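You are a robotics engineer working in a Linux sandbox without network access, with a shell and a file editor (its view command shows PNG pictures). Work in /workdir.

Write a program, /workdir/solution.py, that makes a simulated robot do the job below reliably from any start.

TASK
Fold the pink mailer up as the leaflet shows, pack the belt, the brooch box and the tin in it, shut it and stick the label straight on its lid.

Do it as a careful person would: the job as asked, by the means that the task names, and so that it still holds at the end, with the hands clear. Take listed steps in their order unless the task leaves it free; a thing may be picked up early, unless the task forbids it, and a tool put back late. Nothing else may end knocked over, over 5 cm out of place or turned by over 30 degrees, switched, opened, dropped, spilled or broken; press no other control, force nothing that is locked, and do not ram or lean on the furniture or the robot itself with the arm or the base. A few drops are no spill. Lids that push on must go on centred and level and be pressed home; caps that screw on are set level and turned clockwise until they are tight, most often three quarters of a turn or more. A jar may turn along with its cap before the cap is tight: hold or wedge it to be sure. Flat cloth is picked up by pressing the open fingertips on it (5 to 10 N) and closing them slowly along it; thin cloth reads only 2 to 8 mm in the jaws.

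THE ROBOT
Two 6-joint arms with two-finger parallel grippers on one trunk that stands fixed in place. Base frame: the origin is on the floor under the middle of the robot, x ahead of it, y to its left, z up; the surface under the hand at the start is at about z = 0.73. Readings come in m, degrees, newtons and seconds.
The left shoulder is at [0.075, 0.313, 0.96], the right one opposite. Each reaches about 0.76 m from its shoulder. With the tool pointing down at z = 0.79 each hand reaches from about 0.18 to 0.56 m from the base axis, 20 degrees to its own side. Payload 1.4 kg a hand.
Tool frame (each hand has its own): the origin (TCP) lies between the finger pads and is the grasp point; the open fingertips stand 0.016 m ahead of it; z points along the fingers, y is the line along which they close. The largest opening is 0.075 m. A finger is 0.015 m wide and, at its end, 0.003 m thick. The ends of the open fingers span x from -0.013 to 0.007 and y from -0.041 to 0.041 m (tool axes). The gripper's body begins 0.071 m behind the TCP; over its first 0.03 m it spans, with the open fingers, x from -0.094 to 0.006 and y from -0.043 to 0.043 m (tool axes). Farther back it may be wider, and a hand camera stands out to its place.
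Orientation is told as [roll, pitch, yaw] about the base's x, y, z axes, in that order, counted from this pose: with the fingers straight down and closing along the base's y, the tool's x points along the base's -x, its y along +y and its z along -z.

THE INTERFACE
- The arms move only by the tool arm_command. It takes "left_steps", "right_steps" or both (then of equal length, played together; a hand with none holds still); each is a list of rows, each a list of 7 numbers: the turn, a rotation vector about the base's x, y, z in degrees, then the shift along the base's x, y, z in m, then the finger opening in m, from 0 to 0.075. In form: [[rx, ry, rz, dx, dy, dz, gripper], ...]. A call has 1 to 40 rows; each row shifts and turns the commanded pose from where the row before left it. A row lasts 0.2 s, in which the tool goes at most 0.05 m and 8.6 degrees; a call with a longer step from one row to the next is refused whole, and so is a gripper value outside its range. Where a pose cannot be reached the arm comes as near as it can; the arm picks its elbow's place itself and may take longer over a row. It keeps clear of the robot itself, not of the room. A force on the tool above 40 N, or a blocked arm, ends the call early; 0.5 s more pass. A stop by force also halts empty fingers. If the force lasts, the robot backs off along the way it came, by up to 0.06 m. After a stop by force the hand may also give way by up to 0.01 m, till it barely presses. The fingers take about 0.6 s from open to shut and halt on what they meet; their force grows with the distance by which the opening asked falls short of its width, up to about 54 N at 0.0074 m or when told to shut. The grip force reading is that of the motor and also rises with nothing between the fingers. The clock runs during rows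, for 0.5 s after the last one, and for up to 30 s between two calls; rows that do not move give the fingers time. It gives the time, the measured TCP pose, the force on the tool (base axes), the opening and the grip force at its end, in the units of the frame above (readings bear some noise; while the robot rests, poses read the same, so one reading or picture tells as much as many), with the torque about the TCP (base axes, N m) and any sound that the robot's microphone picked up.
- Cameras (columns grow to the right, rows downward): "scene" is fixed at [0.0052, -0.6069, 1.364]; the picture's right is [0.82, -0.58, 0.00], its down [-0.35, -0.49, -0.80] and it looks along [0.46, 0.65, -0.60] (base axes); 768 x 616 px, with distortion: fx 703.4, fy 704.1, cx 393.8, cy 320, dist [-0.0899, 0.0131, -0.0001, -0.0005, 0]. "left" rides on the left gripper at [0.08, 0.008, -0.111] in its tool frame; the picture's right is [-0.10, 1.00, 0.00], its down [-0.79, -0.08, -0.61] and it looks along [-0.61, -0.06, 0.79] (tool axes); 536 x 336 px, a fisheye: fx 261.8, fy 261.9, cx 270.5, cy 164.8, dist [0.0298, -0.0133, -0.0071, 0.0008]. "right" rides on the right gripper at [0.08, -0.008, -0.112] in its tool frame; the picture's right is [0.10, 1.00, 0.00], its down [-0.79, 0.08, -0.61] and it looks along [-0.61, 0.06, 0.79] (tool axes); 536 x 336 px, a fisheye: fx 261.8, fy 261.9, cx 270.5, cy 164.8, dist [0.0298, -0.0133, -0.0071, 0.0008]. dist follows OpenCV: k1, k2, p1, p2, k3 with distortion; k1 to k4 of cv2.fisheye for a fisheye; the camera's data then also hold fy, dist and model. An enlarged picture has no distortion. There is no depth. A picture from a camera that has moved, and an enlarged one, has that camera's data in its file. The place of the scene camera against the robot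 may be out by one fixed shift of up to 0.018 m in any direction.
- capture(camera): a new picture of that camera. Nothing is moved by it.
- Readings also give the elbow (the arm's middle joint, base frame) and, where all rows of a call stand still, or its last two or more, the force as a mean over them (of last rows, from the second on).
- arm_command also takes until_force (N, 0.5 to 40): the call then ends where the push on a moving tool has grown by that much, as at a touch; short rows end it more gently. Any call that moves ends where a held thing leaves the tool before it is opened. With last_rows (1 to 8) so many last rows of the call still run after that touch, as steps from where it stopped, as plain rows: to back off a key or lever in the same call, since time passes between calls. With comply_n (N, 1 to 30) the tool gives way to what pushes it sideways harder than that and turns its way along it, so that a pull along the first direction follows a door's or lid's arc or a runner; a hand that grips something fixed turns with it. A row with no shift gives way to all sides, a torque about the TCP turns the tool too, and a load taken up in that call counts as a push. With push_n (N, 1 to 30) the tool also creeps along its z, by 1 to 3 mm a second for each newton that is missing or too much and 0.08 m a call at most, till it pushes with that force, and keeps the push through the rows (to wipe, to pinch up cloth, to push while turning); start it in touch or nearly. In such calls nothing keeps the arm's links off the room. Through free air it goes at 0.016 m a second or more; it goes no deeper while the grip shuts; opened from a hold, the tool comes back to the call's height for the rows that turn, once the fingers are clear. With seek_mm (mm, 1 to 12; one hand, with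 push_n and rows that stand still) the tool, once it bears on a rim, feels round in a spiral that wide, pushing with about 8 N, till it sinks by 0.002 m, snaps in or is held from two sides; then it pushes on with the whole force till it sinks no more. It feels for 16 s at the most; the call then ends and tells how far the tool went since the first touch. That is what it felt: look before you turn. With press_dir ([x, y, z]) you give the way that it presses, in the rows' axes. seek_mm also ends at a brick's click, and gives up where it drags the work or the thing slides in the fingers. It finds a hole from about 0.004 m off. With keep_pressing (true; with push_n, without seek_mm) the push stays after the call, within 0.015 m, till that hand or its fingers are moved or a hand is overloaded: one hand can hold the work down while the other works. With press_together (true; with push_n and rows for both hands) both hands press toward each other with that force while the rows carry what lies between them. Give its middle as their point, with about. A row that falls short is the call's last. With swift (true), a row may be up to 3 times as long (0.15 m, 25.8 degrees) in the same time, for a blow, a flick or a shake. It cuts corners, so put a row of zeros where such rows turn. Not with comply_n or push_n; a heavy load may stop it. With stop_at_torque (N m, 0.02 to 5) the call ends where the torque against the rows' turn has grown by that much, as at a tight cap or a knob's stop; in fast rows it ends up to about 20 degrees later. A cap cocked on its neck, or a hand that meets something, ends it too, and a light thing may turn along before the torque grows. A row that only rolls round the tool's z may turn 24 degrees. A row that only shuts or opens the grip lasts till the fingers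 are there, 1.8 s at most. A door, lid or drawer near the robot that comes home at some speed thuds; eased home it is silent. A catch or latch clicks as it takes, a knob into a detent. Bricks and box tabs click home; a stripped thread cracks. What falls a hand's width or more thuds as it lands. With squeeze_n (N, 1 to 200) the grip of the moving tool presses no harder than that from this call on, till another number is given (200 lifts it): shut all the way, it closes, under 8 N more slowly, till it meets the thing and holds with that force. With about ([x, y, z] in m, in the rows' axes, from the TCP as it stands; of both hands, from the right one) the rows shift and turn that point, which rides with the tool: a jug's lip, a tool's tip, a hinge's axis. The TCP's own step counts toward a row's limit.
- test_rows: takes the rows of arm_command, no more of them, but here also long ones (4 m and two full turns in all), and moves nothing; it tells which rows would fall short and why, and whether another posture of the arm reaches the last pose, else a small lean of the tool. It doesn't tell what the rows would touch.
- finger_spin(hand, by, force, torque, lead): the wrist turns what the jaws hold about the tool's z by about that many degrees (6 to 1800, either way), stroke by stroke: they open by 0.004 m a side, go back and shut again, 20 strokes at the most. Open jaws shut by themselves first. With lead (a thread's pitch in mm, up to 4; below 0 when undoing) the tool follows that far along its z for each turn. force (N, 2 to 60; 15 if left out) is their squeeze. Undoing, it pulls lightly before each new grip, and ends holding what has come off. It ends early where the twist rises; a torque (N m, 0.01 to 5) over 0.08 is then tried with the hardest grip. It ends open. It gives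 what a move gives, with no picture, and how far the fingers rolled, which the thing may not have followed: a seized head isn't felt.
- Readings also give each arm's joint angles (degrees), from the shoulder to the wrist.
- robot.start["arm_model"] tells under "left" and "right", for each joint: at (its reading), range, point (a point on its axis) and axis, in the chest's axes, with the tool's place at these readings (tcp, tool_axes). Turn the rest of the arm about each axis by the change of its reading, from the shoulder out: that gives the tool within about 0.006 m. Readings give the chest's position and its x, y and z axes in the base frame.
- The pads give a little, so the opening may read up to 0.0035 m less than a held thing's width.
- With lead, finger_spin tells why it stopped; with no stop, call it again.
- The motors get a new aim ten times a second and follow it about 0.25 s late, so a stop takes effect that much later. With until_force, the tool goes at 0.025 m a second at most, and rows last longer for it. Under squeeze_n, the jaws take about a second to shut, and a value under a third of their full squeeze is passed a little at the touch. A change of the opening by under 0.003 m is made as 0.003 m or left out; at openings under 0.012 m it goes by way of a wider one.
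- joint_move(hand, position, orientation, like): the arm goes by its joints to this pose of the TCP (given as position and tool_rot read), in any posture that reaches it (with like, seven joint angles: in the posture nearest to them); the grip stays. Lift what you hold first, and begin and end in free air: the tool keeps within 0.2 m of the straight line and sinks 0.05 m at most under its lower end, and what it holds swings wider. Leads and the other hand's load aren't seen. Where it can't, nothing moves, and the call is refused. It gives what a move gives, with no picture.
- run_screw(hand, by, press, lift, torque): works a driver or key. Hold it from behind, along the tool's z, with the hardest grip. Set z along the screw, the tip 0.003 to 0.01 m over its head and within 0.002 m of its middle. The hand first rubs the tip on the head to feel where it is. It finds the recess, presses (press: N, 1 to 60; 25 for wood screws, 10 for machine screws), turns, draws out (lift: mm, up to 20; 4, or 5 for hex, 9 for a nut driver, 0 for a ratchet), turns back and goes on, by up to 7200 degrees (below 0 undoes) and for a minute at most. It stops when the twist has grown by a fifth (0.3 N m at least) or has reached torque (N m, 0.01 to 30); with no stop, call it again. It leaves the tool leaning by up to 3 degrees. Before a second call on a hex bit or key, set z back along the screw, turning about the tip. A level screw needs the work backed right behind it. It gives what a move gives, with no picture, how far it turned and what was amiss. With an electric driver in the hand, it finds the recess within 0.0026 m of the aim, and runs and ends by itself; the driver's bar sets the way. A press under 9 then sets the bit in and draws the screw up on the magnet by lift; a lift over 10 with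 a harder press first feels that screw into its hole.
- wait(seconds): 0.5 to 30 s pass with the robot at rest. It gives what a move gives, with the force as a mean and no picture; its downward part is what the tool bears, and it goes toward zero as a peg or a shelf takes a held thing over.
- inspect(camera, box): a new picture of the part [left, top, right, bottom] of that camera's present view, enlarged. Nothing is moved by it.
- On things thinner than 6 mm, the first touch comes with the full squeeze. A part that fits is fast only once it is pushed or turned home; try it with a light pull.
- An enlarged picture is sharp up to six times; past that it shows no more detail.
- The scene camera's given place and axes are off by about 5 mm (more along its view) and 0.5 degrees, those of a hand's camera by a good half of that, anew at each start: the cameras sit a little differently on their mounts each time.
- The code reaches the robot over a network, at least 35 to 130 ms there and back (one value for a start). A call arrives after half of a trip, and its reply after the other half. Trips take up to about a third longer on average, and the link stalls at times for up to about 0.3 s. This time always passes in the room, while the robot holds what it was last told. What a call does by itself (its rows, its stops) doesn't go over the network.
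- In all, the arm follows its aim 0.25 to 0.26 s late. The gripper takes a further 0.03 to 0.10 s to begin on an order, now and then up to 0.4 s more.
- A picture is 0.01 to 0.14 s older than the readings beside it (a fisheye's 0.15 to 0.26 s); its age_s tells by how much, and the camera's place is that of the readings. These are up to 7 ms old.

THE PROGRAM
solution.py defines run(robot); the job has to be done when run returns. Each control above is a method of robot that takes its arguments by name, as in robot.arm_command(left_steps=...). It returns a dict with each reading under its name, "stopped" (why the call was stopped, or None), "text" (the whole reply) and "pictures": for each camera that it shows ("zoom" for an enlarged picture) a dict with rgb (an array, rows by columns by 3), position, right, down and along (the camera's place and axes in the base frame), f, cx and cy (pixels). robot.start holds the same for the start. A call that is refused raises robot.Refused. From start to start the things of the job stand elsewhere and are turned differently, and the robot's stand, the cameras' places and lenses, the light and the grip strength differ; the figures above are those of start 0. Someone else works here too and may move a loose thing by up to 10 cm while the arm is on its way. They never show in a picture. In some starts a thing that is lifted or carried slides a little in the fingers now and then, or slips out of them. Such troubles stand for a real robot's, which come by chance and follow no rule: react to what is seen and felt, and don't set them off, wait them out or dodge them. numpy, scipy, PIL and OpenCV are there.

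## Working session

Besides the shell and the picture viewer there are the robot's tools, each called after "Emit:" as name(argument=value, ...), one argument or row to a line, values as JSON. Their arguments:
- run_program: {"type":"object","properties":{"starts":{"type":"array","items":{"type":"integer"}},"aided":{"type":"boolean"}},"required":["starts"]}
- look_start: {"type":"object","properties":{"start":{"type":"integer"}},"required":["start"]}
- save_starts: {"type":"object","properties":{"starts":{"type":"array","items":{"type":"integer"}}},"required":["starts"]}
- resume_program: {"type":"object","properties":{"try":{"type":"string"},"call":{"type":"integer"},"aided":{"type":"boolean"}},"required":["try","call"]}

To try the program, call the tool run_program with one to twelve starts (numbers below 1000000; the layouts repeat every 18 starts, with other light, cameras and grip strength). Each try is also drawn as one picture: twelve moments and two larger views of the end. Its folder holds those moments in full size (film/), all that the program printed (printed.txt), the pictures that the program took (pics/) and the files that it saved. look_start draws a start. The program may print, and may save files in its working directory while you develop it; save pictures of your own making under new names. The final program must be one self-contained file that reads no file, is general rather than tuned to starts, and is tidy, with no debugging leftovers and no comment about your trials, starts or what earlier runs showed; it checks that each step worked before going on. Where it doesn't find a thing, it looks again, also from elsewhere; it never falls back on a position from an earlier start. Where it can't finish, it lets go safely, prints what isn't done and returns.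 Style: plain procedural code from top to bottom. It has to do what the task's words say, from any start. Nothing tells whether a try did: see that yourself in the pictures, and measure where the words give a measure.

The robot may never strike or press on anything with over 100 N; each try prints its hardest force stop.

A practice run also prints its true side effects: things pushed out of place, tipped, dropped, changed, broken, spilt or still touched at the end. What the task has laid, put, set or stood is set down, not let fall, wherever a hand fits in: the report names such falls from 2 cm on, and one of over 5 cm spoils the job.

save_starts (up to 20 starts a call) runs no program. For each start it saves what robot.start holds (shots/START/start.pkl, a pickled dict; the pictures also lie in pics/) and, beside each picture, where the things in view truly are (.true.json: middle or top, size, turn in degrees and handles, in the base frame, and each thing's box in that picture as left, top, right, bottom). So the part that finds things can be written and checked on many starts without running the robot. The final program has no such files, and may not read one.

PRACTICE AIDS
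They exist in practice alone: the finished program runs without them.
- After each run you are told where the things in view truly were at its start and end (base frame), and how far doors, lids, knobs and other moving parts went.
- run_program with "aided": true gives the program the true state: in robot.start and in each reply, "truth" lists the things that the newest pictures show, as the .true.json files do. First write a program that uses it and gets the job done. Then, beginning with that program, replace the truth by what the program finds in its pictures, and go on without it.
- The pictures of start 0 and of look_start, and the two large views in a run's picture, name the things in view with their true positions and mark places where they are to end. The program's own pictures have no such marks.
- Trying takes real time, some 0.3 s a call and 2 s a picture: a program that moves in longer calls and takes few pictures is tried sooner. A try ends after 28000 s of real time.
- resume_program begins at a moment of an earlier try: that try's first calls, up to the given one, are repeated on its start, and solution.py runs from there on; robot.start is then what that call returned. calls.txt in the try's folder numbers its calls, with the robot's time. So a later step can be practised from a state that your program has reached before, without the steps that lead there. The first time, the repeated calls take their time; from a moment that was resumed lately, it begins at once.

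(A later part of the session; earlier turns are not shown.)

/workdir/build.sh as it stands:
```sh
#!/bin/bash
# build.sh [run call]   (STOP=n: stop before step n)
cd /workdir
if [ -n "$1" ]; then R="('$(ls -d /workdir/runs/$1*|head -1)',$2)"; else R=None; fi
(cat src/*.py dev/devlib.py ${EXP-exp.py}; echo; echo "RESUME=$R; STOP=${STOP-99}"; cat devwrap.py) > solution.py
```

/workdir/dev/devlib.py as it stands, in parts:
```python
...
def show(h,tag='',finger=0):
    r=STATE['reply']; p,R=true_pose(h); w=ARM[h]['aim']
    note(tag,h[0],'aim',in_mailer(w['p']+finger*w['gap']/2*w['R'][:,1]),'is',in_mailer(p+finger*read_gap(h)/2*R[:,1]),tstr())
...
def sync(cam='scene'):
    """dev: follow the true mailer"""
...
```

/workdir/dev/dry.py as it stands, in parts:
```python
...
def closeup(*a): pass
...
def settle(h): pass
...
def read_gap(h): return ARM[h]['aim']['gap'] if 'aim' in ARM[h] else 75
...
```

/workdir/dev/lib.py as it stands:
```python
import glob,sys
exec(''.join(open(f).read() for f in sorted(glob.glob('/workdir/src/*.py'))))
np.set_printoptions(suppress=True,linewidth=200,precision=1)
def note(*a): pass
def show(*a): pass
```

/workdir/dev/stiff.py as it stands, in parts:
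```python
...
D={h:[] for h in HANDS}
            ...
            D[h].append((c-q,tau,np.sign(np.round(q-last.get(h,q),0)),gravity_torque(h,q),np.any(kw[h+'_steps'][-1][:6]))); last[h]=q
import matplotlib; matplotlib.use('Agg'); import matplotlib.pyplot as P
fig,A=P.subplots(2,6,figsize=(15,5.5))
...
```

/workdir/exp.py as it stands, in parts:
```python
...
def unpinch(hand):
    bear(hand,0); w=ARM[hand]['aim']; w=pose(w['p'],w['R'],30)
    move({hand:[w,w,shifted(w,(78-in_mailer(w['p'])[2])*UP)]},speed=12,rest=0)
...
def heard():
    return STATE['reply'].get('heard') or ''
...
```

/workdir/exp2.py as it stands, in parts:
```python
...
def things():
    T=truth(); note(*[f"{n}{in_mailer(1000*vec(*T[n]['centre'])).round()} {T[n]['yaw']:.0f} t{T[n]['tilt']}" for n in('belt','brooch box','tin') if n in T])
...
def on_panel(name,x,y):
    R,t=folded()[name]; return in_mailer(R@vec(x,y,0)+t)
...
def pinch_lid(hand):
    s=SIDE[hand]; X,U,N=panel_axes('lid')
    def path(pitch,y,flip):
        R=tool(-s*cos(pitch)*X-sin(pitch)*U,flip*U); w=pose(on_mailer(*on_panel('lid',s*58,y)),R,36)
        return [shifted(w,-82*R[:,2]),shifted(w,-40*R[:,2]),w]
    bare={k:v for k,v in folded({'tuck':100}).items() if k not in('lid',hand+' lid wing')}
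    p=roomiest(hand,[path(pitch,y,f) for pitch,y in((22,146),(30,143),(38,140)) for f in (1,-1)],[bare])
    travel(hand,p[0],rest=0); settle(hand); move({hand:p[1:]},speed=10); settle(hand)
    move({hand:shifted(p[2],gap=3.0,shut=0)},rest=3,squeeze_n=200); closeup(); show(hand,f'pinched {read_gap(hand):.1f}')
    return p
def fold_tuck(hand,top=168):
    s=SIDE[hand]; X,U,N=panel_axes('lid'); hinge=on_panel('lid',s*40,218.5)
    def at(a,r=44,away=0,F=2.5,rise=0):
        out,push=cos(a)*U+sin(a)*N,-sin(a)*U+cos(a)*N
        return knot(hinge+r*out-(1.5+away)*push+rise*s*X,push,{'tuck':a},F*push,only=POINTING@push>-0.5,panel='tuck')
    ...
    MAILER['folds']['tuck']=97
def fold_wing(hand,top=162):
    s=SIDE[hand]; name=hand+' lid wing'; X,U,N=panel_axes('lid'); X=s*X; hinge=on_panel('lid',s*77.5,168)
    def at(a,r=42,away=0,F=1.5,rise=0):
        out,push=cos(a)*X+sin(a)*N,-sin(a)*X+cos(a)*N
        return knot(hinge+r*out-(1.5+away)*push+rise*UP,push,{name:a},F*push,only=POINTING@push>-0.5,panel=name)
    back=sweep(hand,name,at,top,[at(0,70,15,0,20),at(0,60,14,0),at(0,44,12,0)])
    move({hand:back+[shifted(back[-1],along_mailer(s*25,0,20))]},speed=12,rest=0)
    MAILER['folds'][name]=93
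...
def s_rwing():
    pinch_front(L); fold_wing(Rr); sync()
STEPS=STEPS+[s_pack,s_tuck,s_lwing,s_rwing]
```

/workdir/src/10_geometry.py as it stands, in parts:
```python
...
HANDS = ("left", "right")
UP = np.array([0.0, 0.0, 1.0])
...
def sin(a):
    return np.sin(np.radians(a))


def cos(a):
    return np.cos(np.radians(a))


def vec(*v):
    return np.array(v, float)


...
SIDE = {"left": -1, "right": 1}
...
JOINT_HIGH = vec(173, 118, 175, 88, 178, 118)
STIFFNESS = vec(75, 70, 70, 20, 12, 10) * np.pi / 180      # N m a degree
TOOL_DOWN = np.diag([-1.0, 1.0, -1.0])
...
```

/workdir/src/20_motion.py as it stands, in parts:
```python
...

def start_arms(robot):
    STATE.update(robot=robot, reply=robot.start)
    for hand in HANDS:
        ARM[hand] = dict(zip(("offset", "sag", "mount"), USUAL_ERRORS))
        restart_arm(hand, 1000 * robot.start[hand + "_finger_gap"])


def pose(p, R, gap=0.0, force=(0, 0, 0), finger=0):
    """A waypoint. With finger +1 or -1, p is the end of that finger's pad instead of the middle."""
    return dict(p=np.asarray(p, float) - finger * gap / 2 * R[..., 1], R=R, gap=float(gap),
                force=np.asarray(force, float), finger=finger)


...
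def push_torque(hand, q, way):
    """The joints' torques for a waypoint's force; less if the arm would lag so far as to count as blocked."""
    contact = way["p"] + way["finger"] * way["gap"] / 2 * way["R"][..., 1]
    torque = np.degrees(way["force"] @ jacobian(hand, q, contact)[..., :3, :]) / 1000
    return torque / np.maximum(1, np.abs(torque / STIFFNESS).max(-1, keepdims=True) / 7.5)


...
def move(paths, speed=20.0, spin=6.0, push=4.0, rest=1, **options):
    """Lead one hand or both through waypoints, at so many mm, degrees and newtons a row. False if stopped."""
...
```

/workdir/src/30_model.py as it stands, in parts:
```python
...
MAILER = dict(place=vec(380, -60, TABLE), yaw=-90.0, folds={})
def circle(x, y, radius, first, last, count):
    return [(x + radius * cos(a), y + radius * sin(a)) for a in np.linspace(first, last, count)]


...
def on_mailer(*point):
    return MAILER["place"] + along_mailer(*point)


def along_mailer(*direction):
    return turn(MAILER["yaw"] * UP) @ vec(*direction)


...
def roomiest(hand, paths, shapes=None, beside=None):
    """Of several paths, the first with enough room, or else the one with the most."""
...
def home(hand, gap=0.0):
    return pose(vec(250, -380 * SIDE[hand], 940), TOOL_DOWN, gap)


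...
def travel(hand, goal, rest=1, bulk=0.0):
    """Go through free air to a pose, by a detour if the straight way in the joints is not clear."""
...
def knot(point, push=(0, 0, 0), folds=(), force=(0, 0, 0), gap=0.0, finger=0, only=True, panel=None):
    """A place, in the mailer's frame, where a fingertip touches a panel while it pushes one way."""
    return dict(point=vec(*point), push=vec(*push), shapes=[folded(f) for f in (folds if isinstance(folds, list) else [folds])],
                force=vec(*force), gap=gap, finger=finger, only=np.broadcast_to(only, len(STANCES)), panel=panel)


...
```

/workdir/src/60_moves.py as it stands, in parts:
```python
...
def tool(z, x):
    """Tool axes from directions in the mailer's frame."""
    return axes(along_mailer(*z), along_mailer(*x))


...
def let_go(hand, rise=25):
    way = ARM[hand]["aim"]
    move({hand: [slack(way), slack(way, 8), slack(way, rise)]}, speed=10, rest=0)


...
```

```bash
cd /workdir; python3 - <<'E'
s=open('dev/stiff.py').read()
s=s[:s.index('import matplotlib')]+'''
im=np.full((520,1500,3),255,np.uint8)
for i,h in enumerate(HANDS):
    lag,tau,sg,g,mv=(np.array(x) for x in zip(*D[h]))
    for j in range(6):
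        a=np.abs(tau[:,j]).max(); b=max(np.abs(lag[:,j]).max(),a/STIFFNESS[j]); P=lambda x,y:(int(250*j+125+115*x/a),int(260*i+130-115*y/b))
        cv2.line(im,P(-a,-a/STIFFNESS[j]),P(a,a/STIFFNESS[j]),(0,0,0)); cv2.line(im,P(-a,0),P(a,0),(200,200,200)); cv2.line(im,P(0,-b),P(0,b),(200,200,200))
        for x,y,c in zip(tau[:,j],lag[:,j],sg[:,j]): cv2.circle(im,P(x,y),2,[(255,0,0),(0,160,0),(0,0,255)][int(c)+1],-1)
        cv2.putText(im,f'{a:.1f}Nm {b:.1f}deg',(250*j+5,260*i+15),0,0.45,(0,0,0))
        X=np.c_[tau[:,j],sg[:,j],g[:,j]*(j>0),np.ones(len(g))]; b=np.linalg.lstsq(X,lag[:,j],rcond=None)[0]
        print(h,j,'K %.1f fric %.2f grav %.2f const %.2f res %.2f'%(57.3/b[0],*b[1:],(X@b-lag[:,j]).std()))
cv2.imwrite('/workdir/tmp/a.png',im)
'''
open('dev/stiff.py','w').write(s)
E
python3 dev/stiff.py 036 037 045 049 050 052 055
```

```text
left 0 K 172.6 fric 0.12 grav 0.00 const -0.23 res 0.30
left 1 K 79.3 fric 0.25 grav -0.01 const -0.20 res 0.46
left 2 K 91.1 fric 0.09 grav 0.08 const 0.04 res 0.54
left 3 K 23.7 fric 0.03 grav 1.18 const -0.06 res 1.82
left 4 K 13.6 fric 0.20 grav 1.28 const -0.37 res 1.01
left 5 K 24.3 fric 0.08 grav -1.66 const -0.28 res 0.41
right 0 K 117.1 fric 0.16 grav 0.00 const 0.01 res 0.25
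right 1 K 78.1 fric 0.20 grav -0.05 const 0.30 res 0.41
right 2 K 104.8 fric 0.01 grav 0.07 const 0.06 res 0.40
right 3 K 18.4 fric 0.33 grav 0.89 const -0.18 res 1.47
right 4 K 12.2 fric 0.27 grav -0.39 const 0.07 res 0.66
right 5 K 15.2 fric 0.14 grav -1.71 const -0.25 res 0.33
```

View /workdir/tmp/a.png

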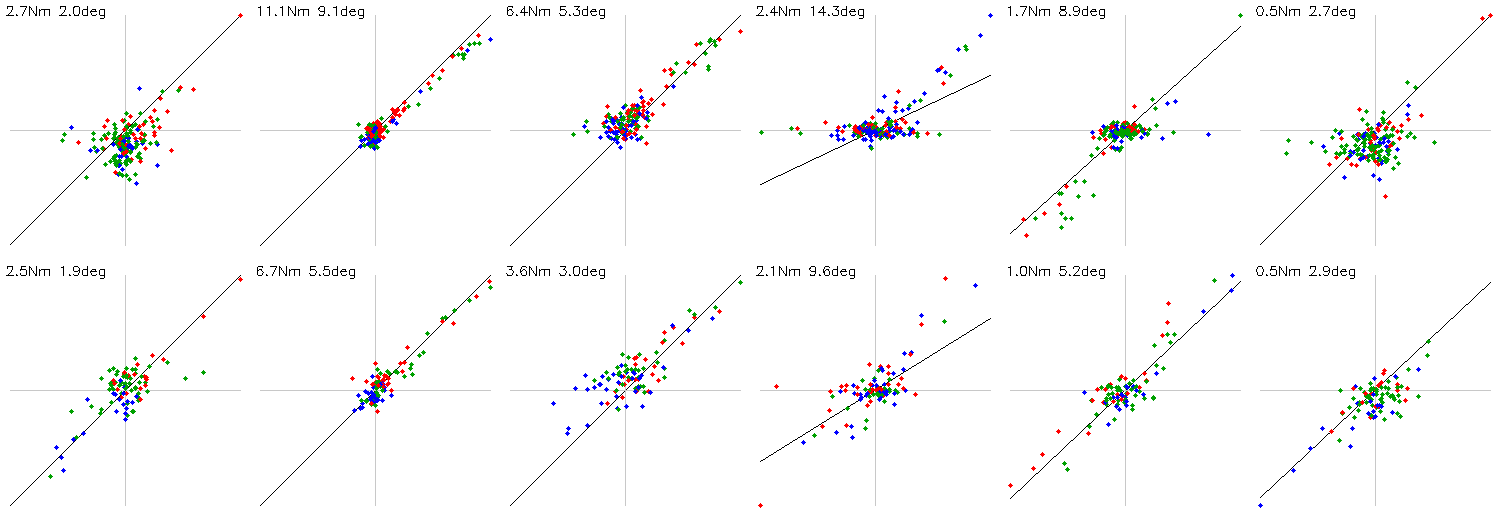

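```bash
cd /workdir; cat runs/*/log.txt | grep STOP | sed -E 's/^[0-9]+ //; s/[0-9.]+/N/g' | sort | uniq -c | cut -c1-250
python3 - <<'E'
s=open('/workdir/src/10_geometry.py').read()
s=s.replace("vec(75, 70, 70, 20, 12, 10)","vec(80, 80, 80, 10, 10, 10)")
open('/workdir/src/10_geometry.py','w').write(s)
s=open('/workdir/src/20_motion.py').read()
s=s.replace("np.abs(torque / STIFFNESS).max(-1, keepdims=True) / 7.5)","np.abs(torque / STIFFNESS / MOST_LAG).max(-1, keepdims=True))")
s=s.replace("\n\ndef start_arms","MOST_LAG = vec(7.5, 7.5, 7.5, 11, 11, 11)                # degrees by which a command may lead a joint\n\n\ndef start_arms",1).replace("command\n\nMOST","command\nMOST")
open('/workdir/src/20_motion.py','w').write(s)
s=open('/workdir/exp2.py').read()
s=s.replace("def at(a,r=44,away=0,F=2.5,rise=0)","def at(a,r=46,away=0,F=3.0,rise=0)").replace("top=168","top=176")
s=s.replace("def fold_wing(hand,top=162):","def fold_wing(hand,top=170,give=0):").replace("s*77.5,168)","s*77.5,163)").replace("F=1.5,rise=0","F=1.9,rise=0")
s=s.replace("return knot(hinge+r*out-(1.5+away)*push+rise*UP,push,{name:a}","return knot(hinge+r*out-(1.5+away)*push+rise*UP+give*F/1.9*cos(a)*N,push,{name:a}")
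s=s.replace("fold_wing(Rr); sync()","fold_wing(Rr,give=6); sync()")
s=s.replace("pose(on_mailer(*on_panel('lid',s*58,y)),R,36)","pose(on_mailer(*on_panel('lid',s*63,y)),R,36)").replace("((22,146),(30,143),(38,140))","((22,146),(30,145),(38,143))")
s=s.replace("STEPS=STEPS+[s_pack,s_tuck,s_lwing,s_rwing]",'''def shut_lid(hand):
    s=SIDE[hand]; hinge=on_panel('lid',0,115); lean=MAILER['folds']['back wall']-90
    def d(a): return vec(0,-sin(a),cos(a))
    def stroke(side,flip,t0):
        def way(b,tilt,gap,force):
            j=d(90+tilt); R=tool(cos(side)*d(180+tilt)-s*sin(side)*vec(1,0,0),vec(flip*s,0,0))
            return pose(on_mailer(*(b+gap/2*j)),R,gap,along_mailer(*force))
        def both(lid,tuck,tilt,F=1.0,wide=0,rise=0):
            corner=hinge+103.5*d(lid); a=corner+32*d(lid+tuck)+1.5*d(lid+tuck-90); j=d(90+tilt); n=d(lid-90)
            gap=(1.5-(a-corner)@n)/(-j@n)
            return way(a-(gap+wide/2)*j+rise*UP,tilt,gap+wide,F*(2*d(lid+tuck+90)-1.5*n))
        def one(lid,tilt,gap,F=2.0): return way(hinge+80*d(lid)+1.5*d(lid-90),tilt,gap,F*d(lid+90))
        t=MAILER['folds']['tuck']
        return [both(0,t,t0,0,26,35),both(0,t,t0,0,26,4),both(0,t,t0)]+[both(l,np.interp(l,(0,45),(t,114)),np.interp(l,(0,60),(t0,30))) for l in (10,20,30,40,50,58,64,68)]+[one(70,12,55),one(74,0,66),one(82,0,66),one(90,0,66),one(90,0,66,8)]
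    path=roomiest(hand,[stroke(sd,f,t0) for t0 in (-14,-6) for sd in (0,15,30) for f in (1,-1)],[])
    travel(hand,path[0],rest=0); move({hand:path[1]},speed=8); settle(hand)
    for a,b in((2,5),(5,8),(8,11),(11,13),(13,16)):
        move({hand:path[a:b]},speed=7,push=2); h=heard(); closeup(); show(hand,f'lid {read_gap(hand):.1f} {h}')
    let_go(hand,40); MAILER['folds']['lid']=90
def s_shut():
    unpinch(L); travel(L,home(L)); sync(); shut_lid(Rr); travel(Rr,home(Rr)); sync(); closeup(130); things()
STEPS=STEPS+[s_pack,s_tuck,s_lwing,s_rwing,s_shut]''')
open('/workdir/exp2.py','w').write(s)
E
grep -n "MOST_LAG" -B2 -A2 src/20_motion.py | head -12
EXP="exp.py exp2.py" python3 dev/dry.py 055 649 | cut -c1-150;  EXP="exp.py exp2.py" ./build.sh 055 649
```

```text
      3 STOP stopped in row N (left hand): the arm was blocked (hand on something outside); the commanded pose is now the measured one
     12 STOP stopped in row N (left hand): the force on the tool passed its limit at N N (the readings are from after the stop); the commanded pose is now the measured one
      4 STOP stopped in row N (left hand): the held thing left the tool; the commanded pose is now the measured one
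      3 STOP stopped in row N (right hand): the force on the tool passed its limit at N N (the readings are from after the stop); the commanded pose is now the measured one
11-FLEX = vec(0.06, 0.06, 0.07, 0.45, 0.4, 0.4)             # degrees a N m by which the links give, unseen by the motors
12-FRICTION = vec(0.2, 0.45, 0.4, 0.35, 0.25, 0.25)       # degrees by which a joint trails its command
13:MOST_LAG = vec(7.5, 7.5, 7.5, 11, 11, 11)                # degrees by which a command may lead a joint
14-
15-
--
66-    contact = way["p"] + way["finger"] * way["gap"] / 2 * way["R"][..., 1]
67-    torque = np.degrees(way["force"] @ jacobian(hand, q, contact)[..., :3, :]) / 1000
68:    return torque / np.maximum(1, np.abs(torque / STIFFNESS / MOST_LAG).max(-1, keepdims=True))
69-
70-
-- s_tuck
  room right 73.20895472952134
    worst p[63. 57. 90.] tilt52 head-179 cam179 gap36 ik16 room12 +hands12 cardshort-17@[-21.   3. -19.]
  plan left 37
    0 p[-70.  84. 241.] tilt34 head-0 cam145 gap0 ik23 room240 +hands150 cardshort-33@[-7. -2. -3.]
    14 p[-40.  48. 121.] tilt34 head30 cam146 gap0 ik39 room171 +hands94 cardshort0@[ -4.  10. -55.]
-- s_lwing
  plan left 109
    0 p[-148.   79.  130.] tilt66 head-0 cam-77 gap0 ik20 room75 +hands75 cardshort-26@[ 4.  2. -3.]
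    15 p[-37.  44. 111.] tilt66 head30 cam-47 gap0 ik17 room94 +hands93 cardshort6@[-30.  -5. -30.]
-- s_rwing
  room left 54.13954130984182
    worst p[-38. -54.  81.] tilt38 head0 cam180 gap45 ik49 room103 +hands103 cardshort6@[-43.  14. -70.]
  plan right 679
    0 p[148.  77. 130.] tilt34 head-150 cam175 gap0 ik13 room56 +hands56 cardshort-24@[ 4. -2. -3.]
    15 p[ 37.  50. 111.] tilt56 head150 cam-149 gap0 ik12 room58 +hands58 cardshort7@[-30.   5. -30.]
-- s_shut
  room right 0.0
    worst p[ -0.  41. 194.] tilt33 head-157 cam-8 gap60 ik15 room181 +hands181 cardshort0@[ 4.  2. -3.]
```

```bash
cd /workdir; ls; wc -l src/*.py exp.py exp2.py dev/*.py devwrap.py
```

```text
build.sh
dev
devwrap.py
dry.py
exp.py
exp2.py
lib0.py
mont.py
pics
res.sh
runs
shots
solution.py
src
start0
tmp
vis0.py
  153 src/10_geometry.py
  161 src/20_motion.py
  317 src/30_model.py
  233 src/40_vision.py
   88 src/50_start.py
   64 src/60_moves.py
  194 exp.py
  103 exp2.py
   17 dev/cal.py
   24 dev/cal2.py
   52 dev/devlib.py
   42 dev/dry.py
   35 dev/explain.py
   11 dev/fr.py
    7 dev/grip.py
   13 dev/lag.py
   21 dev/lay.py
   17 dev/ld.py
    5 dev/lib.py
   17 dev/rect.py
   10 dev/rep.py
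   35 dev/s_back.py
   27 dev/s_blade.py
   21 dev/s_pry.py
   31 dev/stiff.py
   32 dev/t_ba.py
   14 dev/t_search.py
    9 dev/tips.py
   13 dev/trk.py
   30 devwrap.py
 1796 total
```

Emit:
resume_program(
  try="055_start13",
  call=649,
  aided=true,
)

```text
start 13: the program ran to its end; ended at 985 s after 123 calls; force stops 0; side effects: order box lid is still touched; order box flap is still touched; picture: runs/056_start13/film.png
truly, at the start (base frame, m): pink mailer middle [0.347, -0.066, 0.731], turned -88.0 degrees; belt middle [0.309, 0.276, 0.744], turned -87.0 degrees; pink mailer inside top [0.351, -0.066, 0.733], turned -88.0 degrees; brooch box middle [0.389, 0.281, 0.744], turned -83.0 degrees; tin middle [0.469, 0.285, 0.744], turned -87.0 degrees; label middle [0.414, -0.302, 0.805], turned -121.0 degrees; pink mailer front wall middle [0.263, -0.068, 0.731], turned to 0.0 degrees (shut 90.0, open 0.0); pink mailer back wall middle [0.432, -0.064, 0.731], turned to -0.0 degrees (shut 90.0, open 0.0); pink mailer right outer wall middle [0.35, -0.185, 0.731], turned to -0.0 degrees (shut 90.0, open 0.0); pink mailer right front ear middle [0.267, -0.177, 0.731], turned to -0.0 degrees (shut 90.0, open 0.0); pink mailer left outer wall middle [0.344, 0.053, 0.731], turned to -0.0 degrees (shut 90.0, open 0.0); pink mailer left front ear middle [0.261, 0.041, 0.731], turned to -0.0 degrees (shut 90.0, open 0.0); pink mailer right wall top middle [0.351, -0.219, 0.731], turned to 0.0 degrees (shut 90.0, open 0.0); pink mailer right back ear middle [0.433, -0.172, 0.731], turned to 0.0 degrees (shut 90.0, open 0.0); pink mailer left back ear middle [0.427, 0.045, 0.731], turned to 0.0 degrees (shut 90.0, open 0.0); pink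 mailer left wall top middle [0.343, 0.087, 0.731], turned to 0.0 degrees (shut 90.0, open 0.0)
truly, at the end (base frame, m): pink mailer middle [0.203, -0.338, 0.857], turned 179.0 degrees; belt middle [0.252, -0.367, 0.836], turned -133.0 degrees; pink mailer inside top [0.203, -0.342, 0.857], turned 179.0 degrees; brooch box middle [0.183, -0.366, 0.873], turned -179.0 degrees; tin middle [0.224, -0.332, 0.857], turned -177.0 degrees; label middle [0.414, -0.302, 0.805], turned -121.0 degrees; pink mailer lid middle [0.252, -0.403, 0.949], turned to 4.6 degrees (shut 90.0, open 0.0); pink mailer tuck flap middle [0.275, -0.38, 0.991], turned to 102.1 degrees (shut 90.0, open 0.0); pink mailer left lid wing middle [0.321, -0.383, 0.914], turned to 88.6 degrees (shut 90.0, open 0.0); pink mailer back wall middle [0.212, -0.396, 0.877], turned to 90.0 degrees (shut 90.0, open 0.0); pink mailer right lid wing middle [0.169, -0.389, 0.996], turned to 35.4 degrees (shut 90.0, open 0.0); pink mailer right wall top middle [0.157, -0.345, 0.95], turned to 87.7 degrees (shut 90.0, open 0.0); pink mailer left wall top middle [0.306, -0.349, 0.87], turned to 79.9 degrees (shut 90.0, open 0.0); pink mailer front wall middle [0.221, -0.289, 0.889], turned to 90.3 degrees (shut 90.0, open 0.0); pink mailer right inner wall middle [0.146, -0.341, 0.923], turned to 91.6 degrees (shut 90.0, open 0.0); pink mailer right back ear middle [0.139, -0.37, 0.919], turned to 89.5 degrees (shut 90.0, open 0.0)
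truly, parts that move: pink mailer front wall turns from 90 (shut) to 0 (open) degrees: 0 at the start, 0 to 91.3 on the way, 90.3 at the end; pink mailer back wall turns from 90 (shut) to 0 (open) degrees: -0 at the start, -0 to 91.3 on the way, 90 at the end; pink mailer right outer wall turns from 90 (shut) to 0 (open) degrees: -0 at the start, -0 to 89.6 on the way, 89.6 at the end; pink mailer right front ear turns from 90 (shut) to 0 (open) degrees: -0 at the start, -0 to 89.5 on the way, 89.5 at the end; pink mailer left outer wall turns from 90 (shut) to 0 (open) degrees: -0 at the start, -0 to 89.6 on the way, 89.6 at the end; pink mailer left front ear turns from 90 (shut) to 0 (open) degrees: -0 at the start, -0 to 89.5 on the way, 89.5 at the end; pink mailer right wall top turns from 90 (shut) to 0 (open) degrees: 0 at the start, 0 to 87.8 on the way, 87.7 at the end; pink mailer right back ear turns from 90 (shut) to 0 (open) degrees: 0 at the start, 0 to 89.5 on the way, 89.5 at the end
```

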